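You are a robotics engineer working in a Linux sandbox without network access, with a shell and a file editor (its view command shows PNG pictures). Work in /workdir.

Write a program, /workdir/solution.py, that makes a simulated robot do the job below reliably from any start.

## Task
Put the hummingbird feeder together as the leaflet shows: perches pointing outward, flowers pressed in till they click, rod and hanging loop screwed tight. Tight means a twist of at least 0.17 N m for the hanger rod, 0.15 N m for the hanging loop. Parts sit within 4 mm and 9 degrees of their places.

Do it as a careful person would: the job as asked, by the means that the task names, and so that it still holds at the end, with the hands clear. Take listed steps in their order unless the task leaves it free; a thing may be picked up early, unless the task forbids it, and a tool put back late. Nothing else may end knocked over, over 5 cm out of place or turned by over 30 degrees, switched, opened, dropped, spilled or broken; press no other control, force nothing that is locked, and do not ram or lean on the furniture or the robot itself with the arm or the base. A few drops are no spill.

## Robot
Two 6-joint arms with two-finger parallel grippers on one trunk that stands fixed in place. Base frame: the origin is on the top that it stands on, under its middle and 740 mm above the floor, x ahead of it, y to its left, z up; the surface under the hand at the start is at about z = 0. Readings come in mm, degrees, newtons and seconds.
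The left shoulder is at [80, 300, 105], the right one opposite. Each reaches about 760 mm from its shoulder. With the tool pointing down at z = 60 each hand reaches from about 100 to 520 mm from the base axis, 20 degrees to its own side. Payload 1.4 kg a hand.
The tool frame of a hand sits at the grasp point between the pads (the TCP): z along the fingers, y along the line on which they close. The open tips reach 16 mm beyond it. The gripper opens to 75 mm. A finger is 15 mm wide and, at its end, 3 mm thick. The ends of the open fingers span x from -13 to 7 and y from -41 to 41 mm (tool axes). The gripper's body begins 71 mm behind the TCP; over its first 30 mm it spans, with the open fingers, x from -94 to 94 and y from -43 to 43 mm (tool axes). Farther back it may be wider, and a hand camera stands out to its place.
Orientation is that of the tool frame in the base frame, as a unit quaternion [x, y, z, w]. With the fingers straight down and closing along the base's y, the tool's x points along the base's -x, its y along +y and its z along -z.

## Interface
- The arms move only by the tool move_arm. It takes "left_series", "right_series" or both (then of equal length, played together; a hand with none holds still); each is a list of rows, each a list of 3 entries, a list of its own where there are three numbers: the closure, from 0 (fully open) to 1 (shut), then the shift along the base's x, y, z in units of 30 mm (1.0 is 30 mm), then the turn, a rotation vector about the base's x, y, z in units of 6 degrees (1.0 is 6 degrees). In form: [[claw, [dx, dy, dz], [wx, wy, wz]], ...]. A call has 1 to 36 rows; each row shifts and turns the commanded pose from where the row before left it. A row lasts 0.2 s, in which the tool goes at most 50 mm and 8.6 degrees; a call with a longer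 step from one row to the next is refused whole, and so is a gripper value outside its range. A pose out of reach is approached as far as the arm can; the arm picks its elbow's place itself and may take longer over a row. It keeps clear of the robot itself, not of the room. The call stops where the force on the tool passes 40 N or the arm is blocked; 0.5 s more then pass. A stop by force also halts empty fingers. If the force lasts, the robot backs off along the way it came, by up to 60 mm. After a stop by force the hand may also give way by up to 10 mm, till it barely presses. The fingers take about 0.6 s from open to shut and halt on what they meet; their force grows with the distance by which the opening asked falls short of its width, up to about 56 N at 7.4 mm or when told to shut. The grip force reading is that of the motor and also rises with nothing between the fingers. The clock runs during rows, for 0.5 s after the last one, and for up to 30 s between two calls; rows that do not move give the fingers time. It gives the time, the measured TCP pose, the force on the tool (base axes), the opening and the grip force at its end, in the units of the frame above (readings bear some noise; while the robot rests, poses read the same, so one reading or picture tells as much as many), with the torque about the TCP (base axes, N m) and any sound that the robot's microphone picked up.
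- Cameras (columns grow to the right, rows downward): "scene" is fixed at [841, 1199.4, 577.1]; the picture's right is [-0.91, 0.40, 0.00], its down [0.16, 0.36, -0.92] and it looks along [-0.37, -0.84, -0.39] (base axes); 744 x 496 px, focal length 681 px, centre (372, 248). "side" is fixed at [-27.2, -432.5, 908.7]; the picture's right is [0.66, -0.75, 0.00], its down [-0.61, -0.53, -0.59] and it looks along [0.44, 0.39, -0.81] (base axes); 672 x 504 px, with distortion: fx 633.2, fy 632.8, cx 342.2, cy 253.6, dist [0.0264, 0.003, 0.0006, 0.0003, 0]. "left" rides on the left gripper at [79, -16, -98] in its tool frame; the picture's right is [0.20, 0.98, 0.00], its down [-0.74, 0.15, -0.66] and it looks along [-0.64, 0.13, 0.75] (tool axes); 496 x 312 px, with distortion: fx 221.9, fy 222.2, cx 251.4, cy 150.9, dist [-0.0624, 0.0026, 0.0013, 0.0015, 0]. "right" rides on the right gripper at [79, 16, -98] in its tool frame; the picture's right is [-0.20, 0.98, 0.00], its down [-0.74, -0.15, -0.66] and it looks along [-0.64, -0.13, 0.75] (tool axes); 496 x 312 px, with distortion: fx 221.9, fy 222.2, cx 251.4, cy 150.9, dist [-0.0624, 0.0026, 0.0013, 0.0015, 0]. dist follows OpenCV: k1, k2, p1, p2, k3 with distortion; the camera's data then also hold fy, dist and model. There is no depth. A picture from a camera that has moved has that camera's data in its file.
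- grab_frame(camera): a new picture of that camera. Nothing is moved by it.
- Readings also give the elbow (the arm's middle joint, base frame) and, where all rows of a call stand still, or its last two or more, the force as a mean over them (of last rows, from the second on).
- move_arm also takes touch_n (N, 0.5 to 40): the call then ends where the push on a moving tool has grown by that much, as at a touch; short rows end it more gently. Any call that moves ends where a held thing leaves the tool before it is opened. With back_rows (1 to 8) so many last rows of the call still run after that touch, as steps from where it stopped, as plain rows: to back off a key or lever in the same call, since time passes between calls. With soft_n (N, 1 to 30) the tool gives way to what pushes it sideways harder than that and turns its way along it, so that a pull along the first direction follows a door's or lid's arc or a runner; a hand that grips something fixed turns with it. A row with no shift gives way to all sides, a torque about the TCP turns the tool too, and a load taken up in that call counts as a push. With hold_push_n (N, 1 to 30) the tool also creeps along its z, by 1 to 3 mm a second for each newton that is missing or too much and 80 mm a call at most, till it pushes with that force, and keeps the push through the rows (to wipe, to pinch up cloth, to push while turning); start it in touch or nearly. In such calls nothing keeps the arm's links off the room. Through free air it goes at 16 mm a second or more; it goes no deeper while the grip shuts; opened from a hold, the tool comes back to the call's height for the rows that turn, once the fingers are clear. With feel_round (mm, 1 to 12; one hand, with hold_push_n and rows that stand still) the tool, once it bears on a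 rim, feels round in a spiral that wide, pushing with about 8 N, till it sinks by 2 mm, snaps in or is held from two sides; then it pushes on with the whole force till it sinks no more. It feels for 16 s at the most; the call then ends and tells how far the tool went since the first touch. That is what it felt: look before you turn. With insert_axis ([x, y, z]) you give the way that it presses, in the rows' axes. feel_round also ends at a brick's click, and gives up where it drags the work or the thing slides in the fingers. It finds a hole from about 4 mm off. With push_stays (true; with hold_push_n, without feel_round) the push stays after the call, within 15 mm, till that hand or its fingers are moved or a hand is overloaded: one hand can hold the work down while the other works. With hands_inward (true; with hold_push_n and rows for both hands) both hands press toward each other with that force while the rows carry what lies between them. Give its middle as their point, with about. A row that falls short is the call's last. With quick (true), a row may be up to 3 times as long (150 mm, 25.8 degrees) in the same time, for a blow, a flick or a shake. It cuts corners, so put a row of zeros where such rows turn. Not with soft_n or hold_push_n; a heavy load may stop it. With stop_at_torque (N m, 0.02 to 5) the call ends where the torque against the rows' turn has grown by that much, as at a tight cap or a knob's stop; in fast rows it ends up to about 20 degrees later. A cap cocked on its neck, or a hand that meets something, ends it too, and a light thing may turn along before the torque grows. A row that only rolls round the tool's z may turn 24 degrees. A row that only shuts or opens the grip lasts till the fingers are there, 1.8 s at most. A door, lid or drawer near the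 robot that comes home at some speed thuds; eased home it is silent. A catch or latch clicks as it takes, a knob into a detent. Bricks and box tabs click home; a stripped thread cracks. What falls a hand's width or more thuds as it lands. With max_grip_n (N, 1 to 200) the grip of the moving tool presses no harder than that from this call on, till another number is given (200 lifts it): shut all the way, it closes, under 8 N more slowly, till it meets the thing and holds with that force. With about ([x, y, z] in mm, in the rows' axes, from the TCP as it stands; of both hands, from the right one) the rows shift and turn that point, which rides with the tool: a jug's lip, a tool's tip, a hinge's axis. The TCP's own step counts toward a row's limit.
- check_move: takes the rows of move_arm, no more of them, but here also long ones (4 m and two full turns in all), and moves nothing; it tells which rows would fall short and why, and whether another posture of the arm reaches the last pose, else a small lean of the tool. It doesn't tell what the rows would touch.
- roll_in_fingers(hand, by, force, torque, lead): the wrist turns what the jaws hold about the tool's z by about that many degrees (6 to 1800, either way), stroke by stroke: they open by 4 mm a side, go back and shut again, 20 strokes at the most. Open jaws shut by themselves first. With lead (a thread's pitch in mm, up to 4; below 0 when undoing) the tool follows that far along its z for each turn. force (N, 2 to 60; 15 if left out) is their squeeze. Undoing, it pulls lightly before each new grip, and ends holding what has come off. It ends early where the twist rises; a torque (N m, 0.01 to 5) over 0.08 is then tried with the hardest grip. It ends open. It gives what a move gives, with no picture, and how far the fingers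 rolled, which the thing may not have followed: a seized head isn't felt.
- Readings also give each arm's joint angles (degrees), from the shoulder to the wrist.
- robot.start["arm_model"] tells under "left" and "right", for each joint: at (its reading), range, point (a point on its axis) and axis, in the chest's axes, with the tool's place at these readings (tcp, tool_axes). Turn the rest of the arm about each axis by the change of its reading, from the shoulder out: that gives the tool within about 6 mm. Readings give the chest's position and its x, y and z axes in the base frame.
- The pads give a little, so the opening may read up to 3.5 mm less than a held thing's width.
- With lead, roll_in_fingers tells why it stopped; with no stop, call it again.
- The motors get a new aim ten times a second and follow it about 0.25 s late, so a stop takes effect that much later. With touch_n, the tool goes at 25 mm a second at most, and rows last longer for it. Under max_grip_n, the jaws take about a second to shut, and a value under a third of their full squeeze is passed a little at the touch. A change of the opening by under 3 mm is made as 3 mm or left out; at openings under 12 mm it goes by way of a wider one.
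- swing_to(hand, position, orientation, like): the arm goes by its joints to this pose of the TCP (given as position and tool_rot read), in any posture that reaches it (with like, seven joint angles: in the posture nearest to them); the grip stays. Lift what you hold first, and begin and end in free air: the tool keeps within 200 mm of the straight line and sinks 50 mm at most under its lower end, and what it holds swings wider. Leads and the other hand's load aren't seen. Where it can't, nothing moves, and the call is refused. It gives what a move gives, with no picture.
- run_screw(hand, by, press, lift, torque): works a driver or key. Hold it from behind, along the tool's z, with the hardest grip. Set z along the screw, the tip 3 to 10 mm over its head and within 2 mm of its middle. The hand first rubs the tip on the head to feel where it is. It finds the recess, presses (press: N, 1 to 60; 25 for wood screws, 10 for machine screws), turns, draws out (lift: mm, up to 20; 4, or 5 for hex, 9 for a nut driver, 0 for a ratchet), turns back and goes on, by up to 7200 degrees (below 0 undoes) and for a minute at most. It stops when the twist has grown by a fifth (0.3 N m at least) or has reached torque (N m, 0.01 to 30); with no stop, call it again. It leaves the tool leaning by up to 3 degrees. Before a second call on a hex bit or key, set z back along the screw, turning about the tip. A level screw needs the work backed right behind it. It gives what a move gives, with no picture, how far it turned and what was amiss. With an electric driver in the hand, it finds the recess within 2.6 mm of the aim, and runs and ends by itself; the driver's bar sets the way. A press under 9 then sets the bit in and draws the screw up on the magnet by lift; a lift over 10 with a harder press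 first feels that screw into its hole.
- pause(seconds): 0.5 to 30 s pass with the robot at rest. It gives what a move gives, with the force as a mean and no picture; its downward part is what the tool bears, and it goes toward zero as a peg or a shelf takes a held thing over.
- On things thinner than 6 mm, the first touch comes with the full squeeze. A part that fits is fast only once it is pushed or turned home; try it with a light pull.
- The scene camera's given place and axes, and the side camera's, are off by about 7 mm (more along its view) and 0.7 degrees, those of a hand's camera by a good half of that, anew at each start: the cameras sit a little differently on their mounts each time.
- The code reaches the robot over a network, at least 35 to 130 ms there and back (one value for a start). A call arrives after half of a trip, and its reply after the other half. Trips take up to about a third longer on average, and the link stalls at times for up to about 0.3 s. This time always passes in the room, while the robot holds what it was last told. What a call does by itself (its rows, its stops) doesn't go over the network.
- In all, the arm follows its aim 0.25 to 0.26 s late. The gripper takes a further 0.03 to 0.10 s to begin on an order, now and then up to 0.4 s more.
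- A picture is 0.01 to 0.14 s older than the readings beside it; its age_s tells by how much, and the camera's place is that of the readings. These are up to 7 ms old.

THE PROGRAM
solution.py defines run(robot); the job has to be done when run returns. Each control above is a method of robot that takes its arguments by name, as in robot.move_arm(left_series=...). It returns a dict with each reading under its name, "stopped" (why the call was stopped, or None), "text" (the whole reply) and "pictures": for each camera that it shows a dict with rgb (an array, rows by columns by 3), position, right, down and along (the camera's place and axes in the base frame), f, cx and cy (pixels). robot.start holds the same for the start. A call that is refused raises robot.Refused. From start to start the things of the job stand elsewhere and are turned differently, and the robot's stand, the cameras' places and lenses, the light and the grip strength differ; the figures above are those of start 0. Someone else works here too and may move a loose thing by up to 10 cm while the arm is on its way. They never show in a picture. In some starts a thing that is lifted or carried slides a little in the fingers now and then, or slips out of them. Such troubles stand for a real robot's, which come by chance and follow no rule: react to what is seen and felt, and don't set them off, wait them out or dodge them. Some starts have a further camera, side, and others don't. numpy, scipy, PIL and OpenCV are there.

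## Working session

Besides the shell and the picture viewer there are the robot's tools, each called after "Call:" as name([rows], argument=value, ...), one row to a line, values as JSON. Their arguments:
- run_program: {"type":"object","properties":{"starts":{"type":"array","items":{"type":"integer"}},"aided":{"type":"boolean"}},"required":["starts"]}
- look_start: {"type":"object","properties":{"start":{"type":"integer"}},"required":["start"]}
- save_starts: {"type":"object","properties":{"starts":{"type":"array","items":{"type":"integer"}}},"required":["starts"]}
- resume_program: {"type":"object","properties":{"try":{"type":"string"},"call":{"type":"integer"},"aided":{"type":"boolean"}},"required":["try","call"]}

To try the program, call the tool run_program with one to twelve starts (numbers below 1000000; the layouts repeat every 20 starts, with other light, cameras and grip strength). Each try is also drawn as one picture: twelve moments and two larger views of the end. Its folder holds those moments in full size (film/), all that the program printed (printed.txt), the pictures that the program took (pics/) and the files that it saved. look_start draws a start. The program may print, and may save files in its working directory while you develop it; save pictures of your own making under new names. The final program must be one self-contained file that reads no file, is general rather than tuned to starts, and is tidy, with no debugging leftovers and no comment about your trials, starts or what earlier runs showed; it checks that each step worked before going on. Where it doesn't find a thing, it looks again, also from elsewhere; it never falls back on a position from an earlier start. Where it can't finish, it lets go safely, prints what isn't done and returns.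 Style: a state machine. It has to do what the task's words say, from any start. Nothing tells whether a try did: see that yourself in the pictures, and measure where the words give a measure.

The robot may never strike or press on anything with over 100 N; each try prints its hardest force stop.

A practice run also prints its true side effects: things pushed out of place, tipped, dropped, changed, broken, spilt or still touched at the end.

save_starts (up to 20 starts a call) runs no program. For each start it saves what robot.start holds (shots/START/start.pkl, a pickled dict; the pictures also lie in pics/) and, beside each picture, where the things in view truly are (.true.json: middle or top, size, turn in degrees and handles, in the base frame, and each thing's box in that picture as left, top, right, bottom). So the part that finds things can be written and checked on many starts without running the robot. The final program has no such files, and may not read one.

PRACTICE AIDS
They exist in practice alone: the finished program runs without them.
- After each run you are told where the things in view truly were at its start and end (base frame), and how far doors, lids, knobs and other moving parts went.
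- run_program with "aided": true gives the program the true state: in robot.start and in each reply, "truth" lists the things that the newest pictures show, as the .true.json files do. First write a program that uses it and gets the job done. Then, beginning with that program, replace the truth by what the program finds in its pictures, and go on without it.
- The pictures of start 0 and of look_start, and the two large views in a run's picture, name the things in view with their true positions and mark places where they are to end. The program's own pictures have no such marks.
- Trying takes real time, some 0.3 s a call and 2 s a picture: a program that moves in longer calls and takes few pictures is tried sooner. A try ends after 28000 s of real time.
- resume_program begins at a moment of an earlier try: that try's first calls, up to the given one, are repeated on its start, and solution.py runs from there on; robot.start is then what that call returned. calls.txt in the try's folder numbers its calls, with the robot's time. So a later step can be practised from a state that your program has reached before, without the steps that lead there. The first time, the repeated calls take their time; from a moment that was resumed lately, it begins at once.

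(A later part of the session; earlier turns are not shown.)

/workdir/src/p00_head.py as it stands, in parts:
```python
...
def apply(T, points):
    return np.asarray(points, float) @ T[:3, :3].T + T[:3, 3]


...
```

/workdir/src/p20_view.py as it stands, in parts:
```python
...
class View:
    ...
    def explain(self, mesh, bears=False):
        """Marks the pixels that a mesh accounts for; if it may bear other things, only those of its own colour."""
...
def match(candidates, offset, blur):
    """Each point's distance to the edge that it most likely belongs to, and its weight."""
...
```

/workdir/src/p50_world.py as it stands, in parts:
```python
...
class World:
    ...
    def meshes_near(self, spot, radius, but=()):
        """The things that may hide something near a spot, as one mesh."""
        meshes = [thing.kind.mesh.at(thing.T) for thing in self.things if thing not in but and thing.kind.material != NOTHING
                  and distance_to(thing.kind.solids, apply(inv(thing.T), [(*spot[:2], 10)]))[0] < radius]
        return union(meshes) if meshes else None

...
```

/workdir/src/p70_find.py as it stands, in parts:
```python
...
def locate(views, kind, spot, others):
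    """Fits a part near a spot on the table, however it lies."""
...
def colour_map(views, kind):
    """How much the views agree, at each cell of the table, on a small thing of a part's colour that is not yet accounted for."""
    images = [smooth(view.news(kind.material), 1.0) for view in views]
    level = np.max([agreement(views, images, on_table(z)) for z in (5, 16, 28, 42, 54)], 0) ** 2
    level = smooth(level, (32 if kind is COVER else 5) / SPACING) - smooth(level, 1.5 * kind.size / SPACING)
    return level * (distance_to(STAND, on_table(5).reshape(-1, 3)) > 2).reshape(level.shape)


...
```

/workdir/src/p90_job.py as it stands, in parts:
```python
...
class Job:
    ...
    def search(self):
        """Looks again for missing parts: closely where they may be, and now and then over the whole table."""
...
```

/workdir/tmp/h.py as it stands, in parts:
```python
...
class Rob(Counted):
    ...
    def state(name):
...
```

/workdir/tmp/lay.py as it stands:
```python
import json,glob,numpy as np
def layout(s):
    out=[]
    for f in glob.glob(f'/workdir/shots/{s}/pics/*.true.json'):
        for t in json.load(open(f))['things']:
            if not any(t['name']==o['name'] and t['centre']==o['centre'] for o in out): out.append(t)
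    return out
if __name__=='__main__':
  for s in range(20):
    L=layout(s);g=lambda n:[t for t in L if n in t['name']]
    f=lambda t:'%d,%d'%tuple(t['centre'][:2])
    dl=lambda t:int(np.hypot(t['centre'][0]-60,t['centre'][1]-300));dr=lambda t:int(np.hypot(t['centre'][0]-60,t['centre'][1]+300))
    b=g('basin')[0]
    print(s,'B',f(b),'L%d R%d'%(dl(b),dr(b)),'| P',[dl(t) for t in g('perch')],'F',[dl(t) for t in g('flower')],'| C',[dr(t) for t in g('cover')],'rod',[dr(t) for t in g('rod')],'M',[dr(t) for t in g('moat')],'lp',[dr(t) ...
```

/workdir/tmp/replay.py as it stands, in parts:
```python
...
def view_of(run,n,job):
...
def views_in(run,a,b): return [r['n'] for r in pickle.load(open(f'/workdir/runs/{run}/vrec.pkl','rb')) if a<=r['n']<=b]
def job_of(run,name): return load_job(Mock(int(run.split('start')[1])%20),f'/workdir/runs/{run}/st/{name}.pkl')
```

```bash
cd /workdir && cat tmp/drops.py tmp/h.py tmp/replay.py tmp/s18.py tmp/s19.py tmp/s20.py; for s in 101 103 104 105 106; do echo == $s; python tmp/brief.py 055_start$s | cut -c1-1500; done
```

```text
# dev only: lets go of a carried part on purpose, to practise the recovery
from h import *
PLAN={}
def install(robot,plan=None):
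    s=int(os.getcwd().split('start')[-1]);todo=dict(plan or PLAN.get(s,{}))
    _follow=Arm.follow;_travel=Arm.travel;inside=[0]
    def travel(arm,corners):
        inside[0]=1
        try: _travel(arm,corners)
        finally: inside[0]=0
    def follow(arm,path,*a,**k):
        if inside[0] and arm.load is not None and arm.load.kind.name in todo and CUR[0]=='line_up':
            share=todo.pop(arm.load.kind.name);P=arm.tools(np.array(path))[:,:3,3]
            d=np.r_[0,np.cumsum(np.linalg.norm(np.diff(P,axis=0),axis=1))]
            n=int(np.searchsorted(d,share*d[-1] if share<=1 else d[-1]-share))+1
            _follow(arm,path[:n]);sq=arm.squeeze;arm.grip(min(arm.width+25,75));arm.grip(0,sq)
            robot.grab_frame(camera='scene');log('  LETGO',arm.load.kind.name,share,arm.pose[:3,3].round(),[(t['centre'],t['tilt']) for t in robot.truth if KN.get(t['name']) is arm.load.kind])
            raise Trouble('let go on purpose')
        return _follow(arm,path,*a,**k)
    Arm.follow=follow;Arm.travel=travel
PLAN.update({
 101:dict(rod=0.0,perch=1.0),
 102:dict(rod=0.5,flower=1.0),
 103:dict(rod=1.0,perch=70),
 104:dict(cover=0.5,moat=1.0,loop=1.0),
 105:dict(cover=1.0,flower=40,moat=50),
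 106:dict(cover=80,moat=0.5,loop=40),
})
# dev harness around Job: logging, state pickles, overlay pictures
from xlib import *
import dev,io,traceback,resource
T0=time.time()
STATES='begin decide find_basin calibrate_arms take_stock search find_feeder_again choose_site choose_part approach grasp lay_down line_up enter push_home press_flower check_part take_thread screw tighten inspect recover'.split()
def statics():
    D={}
    for n,v in vars(dev).items():
        if isinstance(v,Kind): D['K'+n]=v
    for nm,G in (('F',FIRM_GRIPS),('L',LOOSE_GRIPS)):
        for k,L in G.items():
            for i,g in enumerate(L): D[f'G{nm}{k.name}{i}']=g
    return D
def save_job(job,name):
    D={id(v):k for k,v in statics().items()};D[id(job.robot)]='robot'
    class P(pickle.Pickler):
        def persistent_id(s,o): return D.get(id(o))
    d={k:v for k,v in job.__dict__.items() if not callable(v) or k=='robot'}
    if len(d['views'])>3: d['views']=[]
    R=[a.reply for a in job.arms]
    for a in job.arms: a.reply={k:v for k,v in a.reply.items() if k!='pictures'}
    for v in d['views']: v._maps={}
    with open(name,'wb') as f: P(f).dump(d)
def load_job(robot,name):
    D=statics();D['robot']=robot
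    class U(pickle.Unpickler):
        def persistent_load(s,k): return D[k]
    job=Job(robot);job.__dict__.update(U(open(name,'rb')).load())
    for a in job.arms: a.__dict__.setdefault('shunned',[])
    return job
class Rob(Counted):
    clock=0
    def __getattr__(s,k):
        def f(**a):
            s.n+=1;s.last=getattr(s.r,k)(**a)
            s.clock=s.last.get('clock',s.clock)
            if s.last.get('truth'): s.truth=s.last['truth']
            if s.last.get('heard'): log('  heard',s.last['heard'])
            if s.last.get('stopped'): log('  STOP',s.last['stopped'][:100],*[(s.last[h+'_wrist_force'],s.last[h+'_ft_torque'],s.last[h+'_joint angles']) for h in('left','right') if h+'_series' in a])
            if [k for k in s.last if 'out of reach' in k]: log('  SHORT',*[(s.last[h+'_position'],s.last[h+'_joint angles']) for h in('left','right') if h+'_series' in a])
            return s.last
        return f
LOGF=None
def log(*a):
    print(*a,file=LOGF,flush=True)
FITS={};CUR=['',0];VREC=[]
def hook(job,robot):
    _fit=dev.fit
    def fit(views,mesh,T,*a,**k):
        f=_fit(views,mesh,T,*a,**k)
        if CUR[0] not in('find_basin','calibrate_arms','take_stock') and views:
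            for v in views[:3]:
                if hasattr(v,'n'): FITS.setdefault(v.n,[v,CUR[0],{}])[2][len(mesh.V)]=(mesh,f.T,f.score)
            c=(mesh.V.min(0)+mesh.V.max(0))/2
            log('    fit',names.get(id(mesh),'asm'),'v%s'%[getattr(v,'n',0) for v in views],'s %.2f seen %d'%(f.score,f.seen),'d',(difference(f.T,T,c)*[1,1,1,57.3,57.3,57.3]).round(1))
        return f
    names={id(k.mesh):k.name for k in KN.values()};dev.fit=fit
    _look=World.look
    def look(s,arm):
        v=_look(s,arm);v.n=robot.n;VREC.append(dict(n=v.n,state=CUR[0],side=arm.side,bent=v.bent,opening=v.opening,mate=v.mate,T=v.T,white=v.white));return v
    World.look=look
    def wrap_(cls,name,after):
        g=getattr(cls,name)
        def w(s,*a,**k):
            r=g(s,*a,**k);after(s,r,*a,**k);return r
        setattr(cls,name,w)
    def hgt(arm):
        return ' h %.1f'%job.height(arm) if CUR[0] in('enter','push_home') and arm.load else ''
    wrap_(Arm,'grip',lambda s,r,w,q=200:log('   grip',round(w),'->',s.width,'g',s.reply[s.name+'_grasp_force']))
    wrap_(Arm,'hover',lambda s,r,T,tip,*a:log('   hover miss',s.miss(tip,apply(T,tip))[:2].round(1),'n',robot.n,hgt(s)))
    wrap_(Arm,'nod',lambda s,r,tip,h:log('   nod to %.1f at %.1f'%(h,apply(s.pose,tip)[2]),'F',s.felt[:3].round(1),hgt(s)))
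    wrap_(Arm,'press',lambda s,r,f,*a:log('   press',f,'F',s.felt[:3].round(1),hgt(s)))
    wrap_(Arm,'stir',lambda s,r,*a:log('   stir',a,'F',s.felt[:3].round(1),hgt(s)))
    wrap_(Arm,'line',lambda s,r,T,*a,**k:log('   line err',(s.pose-T)[:3,3].round(1),'F',s.felt[:3].round(1),hgt(s)))
    wrap_(Job,'swing',lambda s,r,to,*a,**k:log('   swing to %.0f at %.0f'%(to/DEG,s.stroke.now()/DEG),'F',s.stroke.arm.felt[:3].round(1),'Mz %.2f'%s.stroke.arm.felt[5],'z %.1f'%s.stroke.arm.pose[2,3],'off',(apply(s.stroke.arm.pose@inv(s.stroke.tool),np.zeros(3))-s.hub())[:2].round(1),s.stroke.arm.name[0],'lean %d'%(np.arccos(-s.stroke.tool[2,2])/DEG)))
    wrap_(Job,'measure',lambda s,r,arm,d:log('   rel',(inv(s.goal())@arm.pose@arm.hold)[:3,3].round(1),(rotvec((inv(s.goal())@arm.pose@arm.hold)[:3,:3])/DEG).round(1),'miss',arm.miss(arm.hold[:3,3],s.goal(s.step.touch)[:3,3])[:2].round(1)))
    _cc=Job.cross_check
    def cc(s,arm,own):
        b=s.feeder.T.copy();_cc(s,arm,own);log('   cross',(s.feeder.T-b)[:3,3].round(1),'sights',*[unit(apply(arm.pose,arm.hold[:3,3])-(a.pose@a.mount)[:3,3]).round(1) for a in (arm,s.world.other(arm))])
    Job.cross_check=cc
    def state(name):
        g=getattr(Job,name)
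        def w(s):
            if name=='decide': return g(s)
            CUR[0]=name;t=time.process_time();tiles()
            log('%s call %d t %.0f'%(name,robot.n,robot.clock))
            if name not in('begin','find_basin','calibrate_arms','take_stock'): save_job(s,f'st/{robot.n}_{name}.pkl')
            try: r=g(s)
            except (Trouble,robot.Refused) as e: log('  TROUBLE',e);raise
            m=s.move
            if name in('choose_part','choose_site') and m.arm: log('  plan',m.thing.kind.name,m.thing.centre.round(),m.thing.T[2,:3],m.arm.name,'mount' if m.mounts else 'lay','w',m.grip.width,'cost %.1f'%m.cost,'tilts %d %d'%tuple(np.arccos(-(T@m.tool)[2,2])/DEG for T in (m.thing.T,m.goal)),'to',m.goal[:3,3].round())
            if name=='take_stock': log('  stock',[(k.name,len(s.world.all(k))) for k,n in WANTED+[(TRAY,1),(BOARD,1),(LEAFLET,1)] if len(s.world.all(k))!=n],'leads',s.leads)
            if name=='tighten' and 'truth' in robot.__dict__: robot.grab_frame(camera='scene')
            if name in('check_part','tighten','lay_down') or name=='screw':
                th=m.thing;c=apply(th.T,TC[th.kind.name]);L=[t for t in getattr(robot,'truth',[]) if KN.get(t['name']) is th.kind] if 'truth' in robot.__dict__ else []
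                if L: t_=min(L,key=lambda t:norm(c-t['centre']));log('  truth',t_['centre'],t_['yaw'],t_['tilt'],'mine',c.round(1),yaws(robot) if name in('screw','tighten') else '')
            if time.process_time()-t>3: log('  cpu %.0f'%(time.process_time()-t))
            if STOP and STOP(s,name): return None
            return r
        w.__name__=name;setattr(Job,name,w)
    for n in STATES:
        if hasattr(Job,n): state(n)
def yaws(robot):
    Y={k:[t['yaw'] for t in robot.truth if k in t['name']] for k in('rod','loop','basin')}
    if not(Y['rod'] and Y['basin']): return ''
    return 'rod-basin %.0f loop-rod %.0f basin %.0f'%((Y['rod'][0]-Y['basin'][0])%360,(Y['loop'][0]-Y['rod'][0])%360 if Y['loop'] else -1,Y['basin'][0])
STOP=None
TILES={}
def tiles():
    for n,(v,st_,D) in sorted(FITS.items()):
        L=sorted(D.values(),key=lambda d:len(d[0].V));small=L[0]
        TILES[n]=label(overlay(v,[(m,T) for m,T,_ in L],half=None if len(L)==1 else 95,size=240,centre=None if len(L)==1 else v.project(apply(small[1],small[0].V.mean(0)))[0]),'%d %s '%(n,st_[:6])+' '.join('%.2f'%d[2] for d in L))
    FITS.clear()
def pictures():
    tiles();P=[TILES[n] for n in sorted(TILES)]
    for k in range(0,len(P),40): mont(P[k:k+40],'m%d.png'%(k//40),8)
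    pickle.dump(TILES,open('tiles.pkl','wb'))
def main(robot,resume=None,stop=None,script=None,plan=None):
    global LOGF,STOP
    LOGF=open('log.txt','w');STOP=stop;os.makedirs('st',exist_ok=True);robot=Rob(robot)
    if resume:
        f=glob.glob(f'/workdir/runs/{resume[0]}_start*/st/{resume[1]}_{resume[2]}.pkl') if '_' not in resume[0] else [f'/workdir/runs/{resume[0]}/st/{resume[1]}_{resume[2]}.pkl']
        job=load_job(robot,f[0]);robot.n=resume[1];Job.begin=lambda s:getattr(s,resume[2])
    else: job=Job(robot)
    hook(job,robot)
    import drops;drops.install(robot,plan)
    try: script(job,robot) if script else job.run()
    except Exception: log(traceback.format_exc());print(traceback.format_exc()[-700:])
    finally:
        log('end call %d t %.0f cpu %.0f wall %.0f mem %.0f'%(robot.n,robot.clock,time.process_time(),time.time()-T0,resource.getrusage(resource.RUSAGE_SELF).ru_maxrss/1024));pickle.dump(VREC,open('vrec.pkl','wb'));pictures()
# offline: rebuild logged views
from h import *
from PIL import Image
def view_of(run,n,job):
    rec=[r for r in pickle.load(open(f'/workdir/runs/{run}/vrec.pkl','rb')) if r['n']==n][0]
    arm=[a for a in job.arms if a.side==rec['side']][0];mate=job.world.other(arm)
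    P=sorted([x for x in glob.glob(f'/workdir/runs/{run}/pics/*.png') if int(os.path.basename(x).split('_')[0])>0],key=lambda x:int(os.path.basename(x).split('_')[0]))
    G=[int(l.split()[0]) for l in open(f'/workdir/runs/{run}/calls.txt') if 'grab_frame' in l][-len(P):];f=P[G.index(n)];assert arm.name in f
    pic=json.load(open(f[:-4]+'.json'));pic['rgb']=np.array(Image.open(f).convert('RGB'))
    v=View(pic);v.arm,v.bent,v.opening,v.mate,v.white=arm,rec['bent'],rec['opening'],rec['mate'],rec['white']
    for a,b in ((arm,rec['bent']),(mate,rec['mate'])):
        for _ in range(3): a.read=a.read+b-a.bent
    arm.width=rec['opening'];v.n=n
    return job.world.frame(v)
def views_in(run,a,b): return [r['n'] for r in pickle.load(open(f'/workdir/runs/{run}/vrec.pkl','rb')) if a<=r['n']<=b]
def job_of(run,name): return load_job(Mock(int(run.split('start')[1])%20),f'/workdir/runs/{run}/st/{name}.pkl')
from replay import *
import dev
run='053_start98';job=job_of(run,'256_choose_part');W=job.world
st=sorted(int(os.path.basename(f).split('_')[0]) for f in glob.glob(f'/workdir/runs/{run}/st/*'));print(st[:6])
V=[view_of(run,n,job) for n in views_in(run,0,st[0])]
for v in V:
    v.balance([a for a in job.arms if a.side==v.arm.side][0].white)
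W.things=[t for t in W.things if t.kind in(TRAY,BOARD,LEAFLET)];W.explain(V)
spot=np.array([228,-401.]);B=best_views(V,np.r_[spot,12],6);print([v.n for v in B],[round(v.worth(np.r_[spot,12]),2) for v in B])
f=locate(V,COVER,spot,None);print(f.T[:3,3],f.T[2,:3],f.score,f.detail)
ims=[]
for T in (pose(rz(19*DEG),(228,-401,0)),pose(rz(19*DEG)@rx(np.pi),(228,-401,19.4))):
    g=max((fit(B[:4],COVER.mesh,t,spread(6,12),None,reach=4,most=160) for t in other_turns(COVER,T)),key=lambda g:g.score);print(g.T[:3,3],g.T[2,:3],g.score,g.detail)
    ims+=[label(overlay(v,[(COVER.mesh,g.T)],size=300),v.n) for v in B[:4]]
mont(ims,'o.png',4)
from replay import *
import dev
run='053_start98'
for nm in sorted(os.listdir(f'/workdir/runs/{run}/st'),key=lambda s:int(s.split('_')[0]))[:3]:
    job=job_of(run,nm[:-4]);print(nm,[(t.centre.round(1),t.T[2,:3].round(2)) for t in job.world.all(COVER)])
job=job_of(run,'71_search');W=job.world
V=[view_of(run,n,job) for n in views_in(run,0,71)]
W.things=[t for t in W.things if t.kind in(BASIN,TRAY,BOARD,LEAFLET)];W.explain(V)
level=colour_map(V,COVER);spot=TABLE[np.unravel_index(level.argmax(),level.shape)];print(spot,level.max())
_fit=dev.fit
def f2(*a,**k):
    g=_fit(*a,**k);print('  from',a[2][:3,3].round(),a[2][2,:3].round(2),'->',g.T[:3,3].round(1),g.T[2,:3].round(2),round(g.score,2),round(g.detail,2));return g
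dev.fit=f2
f=locate(V,COVER,spot,W.meshes_near(spot,COVER.size+20));print(f.T[:3,3],f.T[2,:3],f.score,f.detail)
from replay import *
for run,kind in (('055_start103',ROD),('055_start104',COVER),('055_start105',COVER),('055_start106',COVER)):
    S=sorted([s for s in os.listdir(f'/workdir/runs/{run}/st') if 'choose_part' in s],key=lambda s:int(s.split('_')[0]))
    print(run)
    for s in S[-14:]:
        job=job_of(run,s[:-4]);print('  ',s,[(t.centre.round(),t.T[2,:3].round(2),t.place is not None) for t in job.world.all(kind)])
== 101
== 055_start101

68 basin r lay w14 c3.4 t14/14:
90 perch l mount w13.3 c2.2 t13/22: L LETGO perch 1.0 [ 260. -111.   77.] [([228.0, 289.0, 6.0], 37), ([274.0, 398.0, 6.0], 37), ([522.0, 197.0, 6.0], 37), ([263.0, -129.0, 24.0], 3)] !!(let go on purpose @103) R S
119 perch r mount w13.3 c1.4 t0/0: !!(the fingers did not close on the perch as they should @122) R S
139 perch r mount w13.3 c1.4 t0/0: !!(the fingers did not close on the perch as they should @142) R S
159 perch r mount w13.3 c1.5 t0/0: !!(the fingers did not close on the perch as they should @162) R S
180 perch r mount w13.3 c1.4 t0/0: Lh[10.7] p3=0.5
205 perch l mount w13.3 c2.4 t14/23: Lhhh[16.2]h[10.1] p3=3.3
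247 perch l mount w13.3 c3.4 t15/22: Lhh[9.9] p3=2.1
279 perch l lay w13.3 c5.4 t22/22: S
304 perch r mount w13.3 c2.0 t22/14: Lhh[15.3]~10.4 p3=2.5
338 cover r mount w33.5 c1.0 t7/7: Lh[7.7] p3=2.5
359 flower l mount w30 c1.7 t18/22: Lh[3.5] p3=3.3 p9=3.5 p16=3.6h P10 <snap> P16
395 flower l mount w30 c2.5 t23/22: Lhhh[4.4] p3=2.1 p9=2.0 p16=1.9h P10 <snap> P16
440 flower l mount w30 c2.8 t22/22: Lh[2.2] p3=2.7 p9=2.4 <snap> p16=1.5
464 flower r mount w30 c3.2 t29/30: Lh[3.1] p3=3.1 p9=3.2 p16=4.3~3.3h <snap> P10
500 rod r mount w5.5 c1.9 t22/22: L LETGO rod 0.0 [ 465. -309.  152.] [([470.0, -310.0, 66.0], 0)] !!(let go on purpose @511) R S S S
561 rod r mount w5.5 c1.9 t22/22: !!(the right arm was stopped: stopped in row 8 (right hand): the held thing left the tool; th @564) R S S S S S S S S S S S
708 rod r mount w24.2 c5.0 t6/37: Lh[2.0] p3=2.3 Tssssssssssssssssssssssssssss| 182:-0.01 177:0.06 172:0.30 167:0.41 161:0.46 {rod-basin 280 loop-rod 252 basin 96}
894 moat r mount w49.4 c1.9 t22/22: LWhhh[26.5] p3=0.2
942 loop r lay w19.7 c15.6 t10/7: S
966 loop r mount w19.7 c7.0 t41/59: LWh[0.3] p3=1.7 Tsssssss| T 27:-0.03 22:0.04 17:0.23 11:0.35 5:0.33 -0:0.38 -6:0.50 {rod-basin 269 loop-rod 169 basin 96} I end call 1068 t 2464 cpu 149 wall 2306 mem 599
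== 103
== 055_start103

69 basin r lay w14 c10.1 t14/14:
93 perch r mount w13.3 c2.4 t21/14: L LETGO perch 70 [290.  26. 119.] [([156.0, 252.0, 6.0], 37), ([172.0, 192.0, 6.0], 37), ([333.0, 72.0, 14.0], 90), ([218.0, 26.0, 6.0], 37)] !!(let go on purpose @103) R S S S
152 perch l mount w13.3 c2.5 t20/15: Lh[10.4] p3=1.0
176 perch l lay w13.3 c4.6 t8/7: S
201 perch r mount w13.3 c1.9 t21/15: Lhhh[16.3]hh[12.8] p3=-0.1
253 perch r lay w5.7 c17.2 t42/42: S
277 perch r mount w13.3 c2.1 t22/14: Lh[11.4] p3=2.2
304 flower l lay w30 c20.9 t7/7: !!(the flower is not as it was seen @304) R S
319 flower r lay w30 c21.4 t19/22: S
343 perch l mount w13.3 c2.6 t21/15: Lhh[10.2] p3=1.7
379 cover r mount w33.5 c1.2 t14/14: Lh[12.6] p3=1.6
405 flower r mount w30 c1.3 t7/7: Lhh[4.9] p3=0.6 p9=0.2 <snap> p16=-0.4
431 flower l mount w30 c1.7 t14/15: Lh[4.6] p3=1.1 p9=0.8 <snap> p16=0.0
458 flower l mount w30 c2.3 t14/14: Lh[5.5] p3=1.0 p9=1.0 p16=0.9h P10 <snap> P16
502 flower l mount w30 c3.1 t22/22: Lhhh[5.9] p3=1.5 <snap> p9=0.8
541 rod r mount w5.5 c2.1 t22/22: L LETGO rod 1.0 [335. -45. 180.] [([100.0, -36.0, 10.0], 93)] !!(let go on purpose @553) R S S !!(there is no way to take the rod @575) R S !!(there is no way to take the rod @587) R S !!(there is no way to take the rod @597) R S !!(there is no way to take the rod @607) R S !!(there is no way to take the rod @618) R S !!(there is no way to take the rod @628) R S !!(there is no way to take the rod @638) R S !!(there is no way to take the rod @648) R S !!(there is no way to take the rod @658) R S !!(there is no way to take the rod @670) R S !!(there is no way to take the rod @682) R S !!(there is no way to take the rod @692) R end call 697 t 1515 cpu 97 wall 1155 mem 484
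== 104
== 055_start104
 S
85 basin r lay w14 c3.2 t14/14:
107 perch l mount w13.3 c3.1 t13/22: Lh[13.1] p3=0.1
130 perch l mount w13.3 c3.3 t7/29: Lhh[9.2] p3=2.2
157 perch l mount w13.3 c4.1 t34/0: Lh[12.1] p3=2.5
180 perch l lay w13.3 c9.0 t29/30: S
203 perch l mount w13.3 c2.2 t22/15: Lhhh[10.9] p3=0.8
234 cover r mount w33.5 c1.2 t15/14: L LETGO cover 0.5 [ 292. -164.  165.] [([315.0, -180.0, 32.0], 17)] !!(let go on purpose @246) R S !!(there is no way to take the cover @262) R S !!(there is no way to take the cover @272) R S
282 cover r mount w33.5 c1.5 t5/15: Lhh[12.7] p3=2.4
310 flower l mount w30 c1.7 t7/7: Lhh[3.6] p3=1.7 p9=1.9 p16=1.2 <snap>
343 flower l mount w30 c2.4 t14/14: Lh[4.8] p3=3.2 p9=2.8 <snap> p16=2.5
376 flower r mount w30 c2.6 t15/14: Lh[5.5] p3=0.3 <snap> p9=-0.6
407 flower l lay w30 c8.4 t12/44: S
431 flower l mount w30 c1.6 t14/15: Lh[6.7] p3=1.4 p9=1.2 <snap> p16=0.6
458 rod r mount w5.5 c2.5 t22/22: Lhh[1.4] p3=0.2 Tsssssssssssssssssssssssssssssssssssss| -13:-0.03 -18:0.04 -24:0.22 -30:0.22 -35:0.34 -41:0.40 -47:0.39 {rod-basin 281 loop-rod 292 basin 6}
686 moat r mount w49.4 c2.7 t22/22: L LETGO moat 1.0 [248. -32. 195.] [([251.0, -31.0, 139.0], 0)] !!(let go on purpose @697) R S S S S S S S S S S S S S S S R end call 988 t 2269 cpu 158 wall 2073 mem 645
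== 105
== 055_start105

70 basin l lay w14 c7.8 t14/14: !!(the left arm was stopped: stopped in row 6 (left hand): the held thing left the tool; the  @80) R FF
92 basin l lay w14 c6.5 t14/14:
92 perch l mount w13.3 c2.6 t15/22: Lhh[16.1]h[15.5] LWh[11.4] p3=4.1
142 perch l mount w13.3 c2.8 t29/7: Lh[10.6] p3=1.3
167 perch l mount w13.3 c3.2 t21/13: Lhhh[15.9]h[11.4] p3=3.0
210 perch l lay w13.3 c54.9 t0/56: S
232 perch l lay w13.3 c38.5 t37/47:
236 perch l lay w13.3 c54.9 t14/63: S
260 perch r lay w13.3 c39.8 t30/51: S
286 perch l mount w13.3 c2.9 t29/7: Lhh[11.6] p3=1.3
313 cover r mount w33.5 c1.3 t14/14: L LETGO cover 1.0 [339.  10. 106.] [([342.0, 13.0, 44.0], 0)] !!(let go on purpose @324) R S !!(there is no way to take the cover @340) R S !!(there is no way to take the cover @350) R S !!(there is no way to take the cover @360) R S !!(there is no way to take the cover @370) R S !!(there is no way to take the cover @380) R S S !!(there is no way to take the cover @396) R S !!(there is no way to take the cover @406) R S !!(there is no way to take the cover @416) R S !!(there is no way to take the cover @426) R S !!(there is no way to take the cover @436) R S !!(there is no way to take the cover @446) R S S !!(there is no way to take the cover @462) R end call 468 t 1020 cpu 86 wall 752 mem 483
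== 106
== 055_start106

70 basin r lay w14 c3.2 t7/7:
93 perch l mount w13.3 c2.1 t22/15: Lhh[15.1]~10.3 p3=3.0
133 perch l mount w13.3 c2.2 t22/15: Lh[12.6] p3=0.5
161 perch l mount w13.3 c2.5 t14/22: Lhh[11.9] p3=2.5
195 perch l lay w13.3 c8.0 t22/22: S
218 perch r mount w13.3 c2.4 t22/15: Lhh[10.4] p3=6.5~5.7~5.9
254 cover r mount w33.5 c0.9 t7/7: L LETGO cover 80 [281. -64. 140.] [([309.0, -71.0, 45.0], 29)] !!(let go on purpose @264) R S !!(there is no way to take the cover @280) R S !!(there is no way to take the cover @290) R S !!(there is no way to take the cover @300) R S !!(there is no way to take the cover @310) R S !!(there is no way to take the cover @320) R S !!(there is no way to take the cover @330) R S !!(there is no way to take the cover @340) R S !!(there is no way to take the cover @350) R S S !!(there is no way to take the cover @366) R S S !!(there is no way to take the cover @382) R S S !!(there is no way to take the cover @398) R S S !!(there is no way to take the cover @414) R end call 419 t 931 cpu 91 wall 720 mem 487
```

```bash
cd /workdir && python - <<'E'
import glob,re,os
n=0;tot=0
for f in sorted(glob.glob('runs/0[345]*_start*/log.txt')):
    L=open(f).read().split('\n');st='';plan='';tot+=1
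    for i,l in enumerate(L):
        if re.match(r'^[a-z_]+ call',l): st=l
        if l.startswith('  plan'): plan=l
        if 'TROUBLE' in l and ('left the tool' in l or 'slipped' in l):
            m=re.search(r'row \d+',l)
            print(f.split('/')[1],st,plan.split()[1] if plan else '',m.group(0) if m else l[:60]);n+=1
print(n,tot)
E
cat src/p40*
```

```text
036_start6 line_up call 475 t 1052 flower row 8
036_start6 grasp call 683 t 1526 rod row 2
040_start6 line_up call 944 t 2074  row 4
042_start1 lay_down call 611 t 1307 loop row 5
044_start3 grasp call 74 t 201 basin row 9
048_start13 lay_down call 610 t 1332 loop row 27
048_start14 grasp call 286 t 591 cover row 9
048_start14 line_up call 366 t 733 flower row 5
053_start36 line_up call 785 t 1592 loop row 7
053_start63 lay_down call 166 t 405 perch row 6
053_start77 grasp call 331 t 676 flower row 7
055_start101 grasp call 564 t 1221 rod row 8
055_start105 lay_down call 80 t 226 basin row 6
13 52
# ---------------------------------------------------------------- moving an arm
STIFFNESS = np.array([80, 80, 80, 10, 10, 10.0])                 # N m for a radian
FRICTION = np.array([0.29, 0.32, 0.32, 0.52, 0.58, 0.48]) * DEG  # how far an unloaded joint trails its aim
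DRAG = 0.115 / STIFFNESS                                         # and how much farther for a N m of load
GIVE = np.array([0.04, 0.04, 0.05, 0.33, 0.7, 0.4]) * DEG        # unread bending for a N m
PLAY = np.array([0.1, 0.05, 0.01, 0.01, 0.03, 0.05]) * DEG       # unread slack in the gears
RUN_UP = np.array([1.2, 1.2, 1.2, 1.8, 1.8, 1.8]) * DEG
FREE, NOD = np.zeros(6), np.eye(6)[1]


class Trouble(Exception):
    """A step did not work out; the state machine decides what to try next."""


class Lag:
    """How far each joint comes to rest behind its aim, learnt as the arm moves."""

    def __init__(self):
        self.weights = np.tile([1.0, 0.0, 0.0], (6, 1))
        self.doubt = np.tile(np.diag([0.15, 0.4, 0.12 * DEG]) ** 2, (6, 1, 1))

    @staticmethod
    def terms(load, direction):
        return np.stack([direction * (FRICTION + DRAG * np.abs(load)), DRAG * load, np.ones_like(load)], -1)

    def expect(self, load, direction):
        return (self.terms(load, direction) * self.weights).sum(-1)

    def learn(self, joints, load, direction, lag):
        misses = np.clip(lag - self.expect(load, direction), -0.5 * DEG, 0.5 * DEG)
        for k in np.flatnonzero(joints):
            terms = self.terms(load, direction)[k]
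            gain = self.doubt[k] @ terms / (terms @ self.doubt[k] @ terms + (0.18 * DEG) ** 2)
            self.weights[k] += gain * misses[k]
            self.doubt[k] += np.diag([0.01, 0.02, 0.015 * DEG]) ** 2 - np.outer(gain, terms @ self.doubt[k])


class Arm:
    """One arm. Poses are true ones: the readings are corrected by what calibration has found."""

    def __init__(self, robot, name):
        self.robot, self.name, self.side = robot, name, SIDES[name]
        self.base, self.offsets, self.mount = np.eye(4), np.zeros(6), stated_mount(self.side)
        self.lag, self.direction = Lag(), np.zeros(6)
        self.push = FREE               # force and torque that the tool is told to exert
        self.closure, self.squeeze = 0.0, 200
        self.load = self.hold = None   # the thing in the fingers, and its pose in the tool's frame
        self.heard, self.white = "", None   # sounds so far; the table's colour in this arm's camera
        self.foot = np.array([60.0, 300 * self.side])
        self.shunned = []              # postures that the arm has failed to get to
        self.take(robot.start)
        self.aim = self.read.copy()

    def take(self, reply):
        self.reply, key = reply, self.name + "_"
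        self.read = inverse(self.side, pose(Rotation.from_quat(reply[key + "tool_rot"]).as_matrix(), reply[key + "position"]))
        self.felt = np.r_[reply.get(key + "mean force", reply[key + "wrist_force"]), reply[key + "ft_torque"]]
        self.width = reply[key + "grip_width"]
        self.heard += " " + str(reply.get("heard", ""))

    def torques(self, q, wrench):
        return jacobian(self.side, q).T @ (wrench * [1e-3, 1e-3, 1e-3, 1, 1, 1]) if wrench.any() else np.zeros(6)

    @property
    def bent(self):
        """The joint angles as read, with the bending and slack that the motors don't see."""
        load = weight_torques(self.side, self.read) - self.torques(self.read, self.push)
        return self.read + GIVE * load - PLAY * self.direction

    @property
    def q(self):
        return self.bent + self.offsets

    @property
    def pose(self):
        return self.tools(self.q)[0]

    def tools(self, Q):
        return self.base @ link_frames(self.side, Q)[-1]

    def reach(self, tools):
        return inverse(self.side, inv(self.base) @ tools)

    def room(self, Q):
        """Degrees left to the nearest joint limit, to the stretched elbow, to the wrist over the foot, or to a shunned posture."""
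        room = np.minimum(Q - LOWEST - np.maximum(self.offsets, 0), HIGHEST + np.minimum(self.offsets, 0) - Q).min(-1)
        room = np.minimum(room, (Q[..., 2] - FOREARM_BEND - 24 * DEG) / 2) / DEG
        room = np.minimum(room, (wrist_radius(Q) - 45) / 3)
        for q in self.shunned[-6:]:
            room = np.minimum(room, 0.35 * np.linalg.norm(Q - q, axis=-1) / DEG - 1)
        return np.where(np.isnan(room), -99.0, room)

    def body(self, Q, tool_balls):
        """Balls that fill the whole arm, for each of some postures."""
        return np.concatenate([carry(self.base @ F, balls) for F, balls in zip(link_frames(self.side, Q), LINK_BALLS + [tool_balls])], 1)

    def balls(self, width=None):
        balls = hand_balls(self.side, self.width if width is None else width)
        return balls if self.load is None else np.vstack([balls, carry(self.hold[None], self.load.kind.balls)[0]])

    def resync(self):
        """Gives the arm an absolute aim where it stands, in free air."""
        T = forward(self.side, self.read)
        self.aim = self.read.copy()
        self.take(self.robot.swing_to(hand=self.name, position=T[:3, 3].tolist(),
                                      orientation=Rotation.from_matrix(T[:3, :3]).as_quat().tolist()))

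    def rows(self, aims):
        rows, before = [], forward(self.side, self.aim)
        for T in link_frames(self.side, aims)[-1]:
            step, turn = (T[:3, 3] - before[:3, 3]) / 30, rotvec(T[:3, :3] @ before[:3, :3].T) / (6 * DEG)
            parts = int(max(norm(step) / 1.6, norm(turn) / 1.4)) + 1
            rows += [[self.closure, (step / parts).tolist(), (turn / parts).tolist()]] * parts
            before = T
        return rows

    def send(self, aims, still=2, **extra):
        """Plays joint aims, one a row; raises Trouble if the robot did not go through with them."""
        aims = np.clip(aims, LOWEST + 0.3 * DEG, HIGHEST - 0.3 * DEG)
        rows = self.rows(aims) + [[self.closure, [0, 0, 0], [0, 0, 0]]] * still
        for first in range(0, len(rows), 36):
            reply = self.robot.move_arm(**{self.name + "_series": rows[first:first + 36]}, max_grip_n=self.squeeze, **extra)
            self.take(reply)
            short = [k for k in reply if "out of reach" in k]
            if reply["stopped"] or short:
                self.aim = self.read.copy()
                self.shunned += [self.q, aims[-1]] * bool(short)
                raise Trouble(f"the {self.name} arm was stopped: {reply['stopped'] or short[0]}")
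        self.aim = aims[-1].copy()

    def follow(self, path, push=None, still=2, free=True, **extra):
        """Goes through true joint angles, each joint led by its lag, while what the tool exerts goes over to push."""
        push = self.push if push is None else push
        at, run, aims = self.q, np.zeros(6), []
        for q, share in zip(path, np.linspace(0, 1, len(path) + 1)[1:]):
            effort = self.torques(q, self.push + share * (push - self.push))
            load = weight_torques(self.side, q) - effort
            step = np.where(np.abs(q - at) > 0.06 * DEG, q - at, 0)
            run = np.where(step * run < 0, step, run + step)
            at, self.direction = at + step, np.where(run, np.sign(run), self.direction)
            aims.append(q - self.offsets - GIVE * load + PLAY * self.direction + effort / STIFFNESS
                        + self.lag.expect(load, np.clip(run / (0.15 * DEG), -1, 1)))
        self.push = push
        self.send(np.array(aims), still, **extra)
        if free and still >= 2 and not push.any():
            self.lag.learn(np.abs(run) > 0.7 * DEG, load, self.direction, self.aim - self.read)

    def straight(self, A, B, step=8.0, turn=3.0):
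        """Joint angles along the straight way between two poses."""
        count = int(max(np.array(gap(A, B)) / (step, turn))) + 1
        path = self.reach(np.array([blend(A, B, (k + 1) / count) for k in range(count)]))
        if self.room(path).min() < -4:
            self.shunned.append(self.q)
            raise Trouble(f"the {self.name} arm cannot go straight there")
        return path

    def line(self, T, step=8.0, **how):
        self.follow(self.straight(self.pose, T, step), **how)

    def travel(self, corners):
        """Goes by the joints through corner postures, easing in and out of each leg."""
        path, at = [], self.q
        for q in corners:
            tools = self.tools(np.linspace(at, q, 9))
            length = np.sum([gap(A, B) for A, B in zip(tools, tools[1:])], 0)
            count = int(max(length / (32, 6.2))) + 2
            t = np.arange(1, count + 1) / count
            path += list(at + (t - 0.5 * np.sin(2 * np.pi * t) / (2 * np.pi))[:, None] * (q - at))
            at = q
        self.follow(np.array(path))

    def lever(self, q, tip):
        """How a point of the tool moves for a radian of each joint."""
        points = self.tools(q + 1e-4 * np.vstack([np.zeros(6), np.eye(6)])) @ np.r_[tip, 1]
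        return (points[1:, :3] - points[0, :3]).T / 1e-4

    def miss(self, tip, target):
        """By how much a nod of the shoulder would take the tool's tip past a target."""
        turn = (target - apply(self.pose, tip))[2] / self.lever(self.q, tip)[2, 1]
        miss = apply(self.tools(self.q + NOD * turn)[0], tip) - target
        return miss * (1, 1, 0)

    def hover(self, T, tip, height=3.5, tolerance=0.45):
        """Stops where a nod of the shoulder alone brings the tool's tip to where pose T has it.

        The joints stick on small corrections, so every attempt is a fresh run-up."""
        target, lead = apply(T, tip), np.zeros(3)
        J = self.lever(self.reach(T), tip)
        signs = np.array([1, 1, 1, -1, -np.sign(J[:, 0] @ J[:, 4]) or 1, 1])
        run_up = signs * RUN_UP
        run_up[1] += max(J[2] @ run_up + 5, 0) / -J[2, 1]
        for attempt in range(9):
            q = self.reach(moved(T, lead)) + NOD * height / J[2, 1]
            self.follow(q - np.outer([1, 1, 0.6, 0.3, 0.1, 0], run_up))
            miss = self.miss(tip, target)
            if norm(miss) < tolerance + 0.06 * attempt:
                break
            lead -= miss / (attempt + 2)

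    def nod(self, tip, height):
        """Lowers the tool's tip to a height by the shoulder alone."""
        turn = (height - apply(self.pose, tip)[2]) / self.lever(self.q, tip)[2, 1]
        self.follow(self.q + np.outer(np.linspace(0, turn, 5)[1:], NOD), free=False)

    def press(self, force, rows=3):
        """Pushes straight down where the tool stands."""
        self.follow(np.tile(self.q, (rows, 1)), np.r_[0, 0, -force, 0, 0, 0], free=False)

    def stir(self, radius, depth):
        """Aims deeper and leads the tool round in a small spiral, so that what it holds finds its hole."""
        T, share = self.pose, np.arange(1, 25) / 24
        offsets = radius * np.sin(np.pi * share)[:, None] ** 0.5 * np.c_[np.cos(6 * np.pi * share), np.sin(6 * np.pi * share), 0 * share]
        self.follow(self.reach(np.array([moved(T, offset - depth * UP) for offset in offsets])), free=False)

    def grip(self, width, squeeze=200):
        self.closure, self.squeeze = float(np.clip(1 - width / WIDEST, 0, 1)), squeeze
        self.send(self.aim[None], 2)

    def picture(self):
        reply = self.robot.grab_frame(camera=self.name)
        self.heard += " " + str(reply.get("heard", ""))
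        view = View(reply["pictures"][self.name])
        view.arm, view.bent, view.opening = self, self.bent, self.width
        return view
```

```bash
cd /workdir/tmp && cat ed.py && cat xlib.py | head -60 && cat > s21.py <<'E'
from replay import *
import dev,sys
def stock(run,state,kind,show=False):
    """replays the search that begins at a state"""
    job=job_of(run,state);W=job.world;n0=int(state.split('_')[0])
    S=sorted(int(s.split('_')[0]) for s in os.listdir(f'/workdir/runs/{run}/st'));n1=min([s for s in S if s>n0]+[n0+30])
    V=[view_of(run,n,job) for n in views_in(run,n0+1,n1)]
    W.explain(V,(BASIN,COVER));level=colour_map(V,kind);spot=TABLE[np.unravel_index(level.argmax(),level.shape)]
    f=locate(V,kind,spot,W.meshes_near(spot,kind.size+20))
    print(run,state,len(V),spot,'lvl %.2f'%level.max(),None if f.T is None else (apply(f.T,kind.centre).round(),f.T[:3,2].round(2),round(f.score,2),round(f.detail,2)))
    return V,f
if __name__=='__main__':
    for run in ('055_start104','055_start105','055_start106'):
        S=sorted([s[:-4] for s in os.listdir(f'/workdir/runs/{run}/st') if 'search' in s],key=lambda s:int(s.split('_')[0]))
        S=[s for s in S if 240<int(s.split('_')[0])<(280 if '104' in run else 999)][:5]
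        for s in S: stock(run,s,COVER)
E
timeout 550 python s21.py
```

```text
def sub(p,*pairs):
    p='/workdir/src/'+p;import glob;p=glob.glob(p+'*')[0];s=open(p).read()
    for a,b in zip(pairs[::2],pairs[1::2]):
        assert s.count(a)==1,(s.count(a),a)
        s=s.replace(a,b)
    open(p,'w').write(s)
def body(p,start,end,new):
    import glob;p=glob.glob('/workdir/src/'+p+'*')[0];s=open(p).read()
    a=s.index(start);b=s.index(end,a+1) if end else len(s)
    open(p,'w').write(s[:a]+new+s[b:])
# experiment helpers (aided)
from dev import *
from lay import layout
KN={'feeder basin':BASIN,'feeder cover':COVER,'feeding flower':FLOWER,'bird perch':PERCH,'ant moat':MOAT,'hanger rod':ROD,'hanging loop':LOOP}
TC={'basin':(0,0,34),'cover':(0,0,10),'flower':(0,0,10.5),'perch':(14.5,0,15.5),'moat':(0,0,10),'rod':(0,0,53.5),'loop':(0,0,25.5)}
LEAF=Kind('leaflet',box(-210,210,-96,96,0,265,WOOD),[block(-225,225,-12,40,0,330,pose(rx(-36*DEG),(0,-100,0)))])
def tpose(t):
    k=KN[t['name']];R=rz(t['yaw']*DEG)@(ry if k is not LOOP else rx)(t['tilt']*DEG)
    return pose(R,np.array(t['centre'])-R@TC[k.name])
def truth_world(arms,things):
    W=World(arms)
    for t in things:
        if t['name'] in KN: W.things.append(Thing(KN[t['name']],tpose(t)))
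        elif t['name']=='leaflet': W.things.append(Thing(LEAF,pose(rz(t['yaw']*DEG),t['centre'][:2]+[0])))
    return W
def do_calib(W,n=8):
    basin=W.all(BASIN)[0];S=[];F={}
    for arm in W.arms: arm.resync()
    for arm in W.arms: W.park(arm)
    for arm in W.arms:
        Q=vantages(W,arm,basin.centre,200,340,1500,40)
        vs=[]
        for q in varied(Q,arm.q,n):
            W.go(arm,q);v=arm.picture();vs.append(v)
            f=fit([v],BASIN.mesh,best_shift(v,BASIN.mesh,basin.T,36),spread(25,8),reach=16,most=400)
            if f.score>.55: S.append(Sighting(v,basin,f))
        F[arm]=fit_fingers(arm,vs);W.park(arm)
    m=calibrate(W.arms,S,F)
    print('cal',basin.T[:2,3],round(heading(basin.T[:3,0])/DEG,1),np.round(m,1))
    for a in W.arms: print(a.name,a.offsets/DEG,a.base[:3,3],rotvec(a.base[:3,:3])/DEG,a.mount[:3,3]-stated_mount(a.side)[:3,3],round(F[a].score,2))
def save_state(W,name):
    pickle.dump(([{k:(v.__dict__ if k=='lag' else v) for k,v in a.__dict__.items() if k not in('robot','reply','load')} for a in W.arms],[(t.kind.name,t.T,t.place) for t in W.things],[W.things.index(a.load) if a.load else None for a in W.arms]),open(f'/workdir/tmp/st_{name}.pkl','wb'))
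def load_state(robot,name):
    A,T,L=pickle.load(open(f'/workdir/tmp/st_{name}.pkl','rb'));arms=[Arm(robot,'left'),Arm(robot,'right')];W=World(arms)
    K={k.name:k for k in list(KN.values())+[LEAF]}
    for n,t,p in T: W.things.append(Thing(K[n],t));W.things[-1].place=p
    for a,d,l in zip(arms,A,L): lag=d.pop('lag',{});a.__dict__.update(d);a.lag.__dict__.update(lag);a.load=None if l is None else W.things[l]
    return W
class Counted:
    def __init__(s,robot): s.r=robot;s.n=0;s.start=robot.start;s.Refused=robot.Refused;s.last=robot.start
    def __getattr__(s,k):
        def f(**a):
            s.n+=1;s.last=getattr(s.r,k)(**a)
            for key,val in s.last.items():
                if key not in s.start and key not in('stopped','text') and 'mean force' not in key and 'joints allow' not in key and key not in('heard','taken') and k!='check_move': print('KEY',key,str(val)[:150])
            for w in ('click','crack','thud'):
                if w in s.last.get('text',''): t=s.last['text'];i=t.index(w);print('TEXT',repr(t[max(0,i-60):i+60]))
            return s.last
        return f
def pinches(centre,closing,depth,step=10):
    out=[]
    for y in (np.array(closing,float),-np.array(closing,float)):
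        z0=unit(np.cross(y,np.cross(-UP,y))) if abs(y[2])<.9 else X_AXIS
        for a in range(0,360,step):
            z=rotation(y*a*DEG)@z0
            out.append(pose(np.c_[np.cross(y,z),y,z],centre)@shift(1+(9-depth)*.4,0,-depth))
    return np.array(out)
def rate(W,arm,tools,width,lift=35,skip=(),other=False):
    up=tools.copy();up[:,2,3]+=lift
    Q0,Q1=arm.reach(tools),arm.reach(up)
055_start104 255_search 3 [ 316. -176.] lvl 0.63 (array([ 312., -177.,   19.]), array([-0.19,  0.23, -0.96]), np.float64(0.93), np.float64(0.08))
055_start104 266_search 3 [ 312. -180.] lvl 0.63 (array([ 312., -177.,   19.]), array([-0.18,  0.24, -0.96]), np.float64(0.89), np.float64(0.08))
055_start104 276_search 3 [ 320. -172.] lvl 0.63 (array([ 314., -180.,   32.]), array([ 0.18, -0.24,  0.95]), np.float64(0.98), np.float64(0.37))
055_start105 254_search 3 [  40. -112.] lvl 0.00 None
055_start105 279_search 3 [200. -20.] lvl 0.00 None
055_start105 333_search 3 [340.  24.] lvl 0.54 (array([341.,  13.,  31.]), array([-0.01,  0.  , -1.  ]), np.float64(0.96), np.float64(-0.02))
055_start105 344_search 3 [340.   0.] lvl 0.52 (array([341.,  12.,  31.]), array([-0.01,  0.  , -1.  ]), np.float64(0.88), np.float64(0.06))
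055_start105 354_search 3 [344.  12.] lvl 0.65 (array([341.,  13.,  31.]), array([-0.  ,  0.01, -1.  ]), np.float64(0.92), np.float64(0.02))
055_start106 273_search 3 [308. -68.] lvl 0.61 (array([309., -70.,  45.]), array([ 0.42, -0.23,  0.88]), np.float64(0.63), np.float64(0.11))
055_start106 284_search 3 [304. -68.] lvl 0.61 (array([299., -59.,  15.]), array([-0.15,  0.15, -0.98]), np.float64(0.24), np.float64(-0.01))
055_start106 294_search 3 [316. -76.] lvl 0.56 (array([302., -67.,  33.]), array([-0.43,  0.23, -0.87]), np.float64(0.94), np.float64(0.13))
055_start106 304_search 3 [300. -64.] lvl 0.59 (array([302., -67.,  33.]), array([-0.43,  0.23, -0.88]), np.float64(0.9), np.float64(0.04))
055_start106 314_search 3 [308. -68.] lvl 0.60 (array([303., -67.,  33.]), array([-0.42,  0.23, -0.88]), np.float64(0.81), np.float64(0.02))
```

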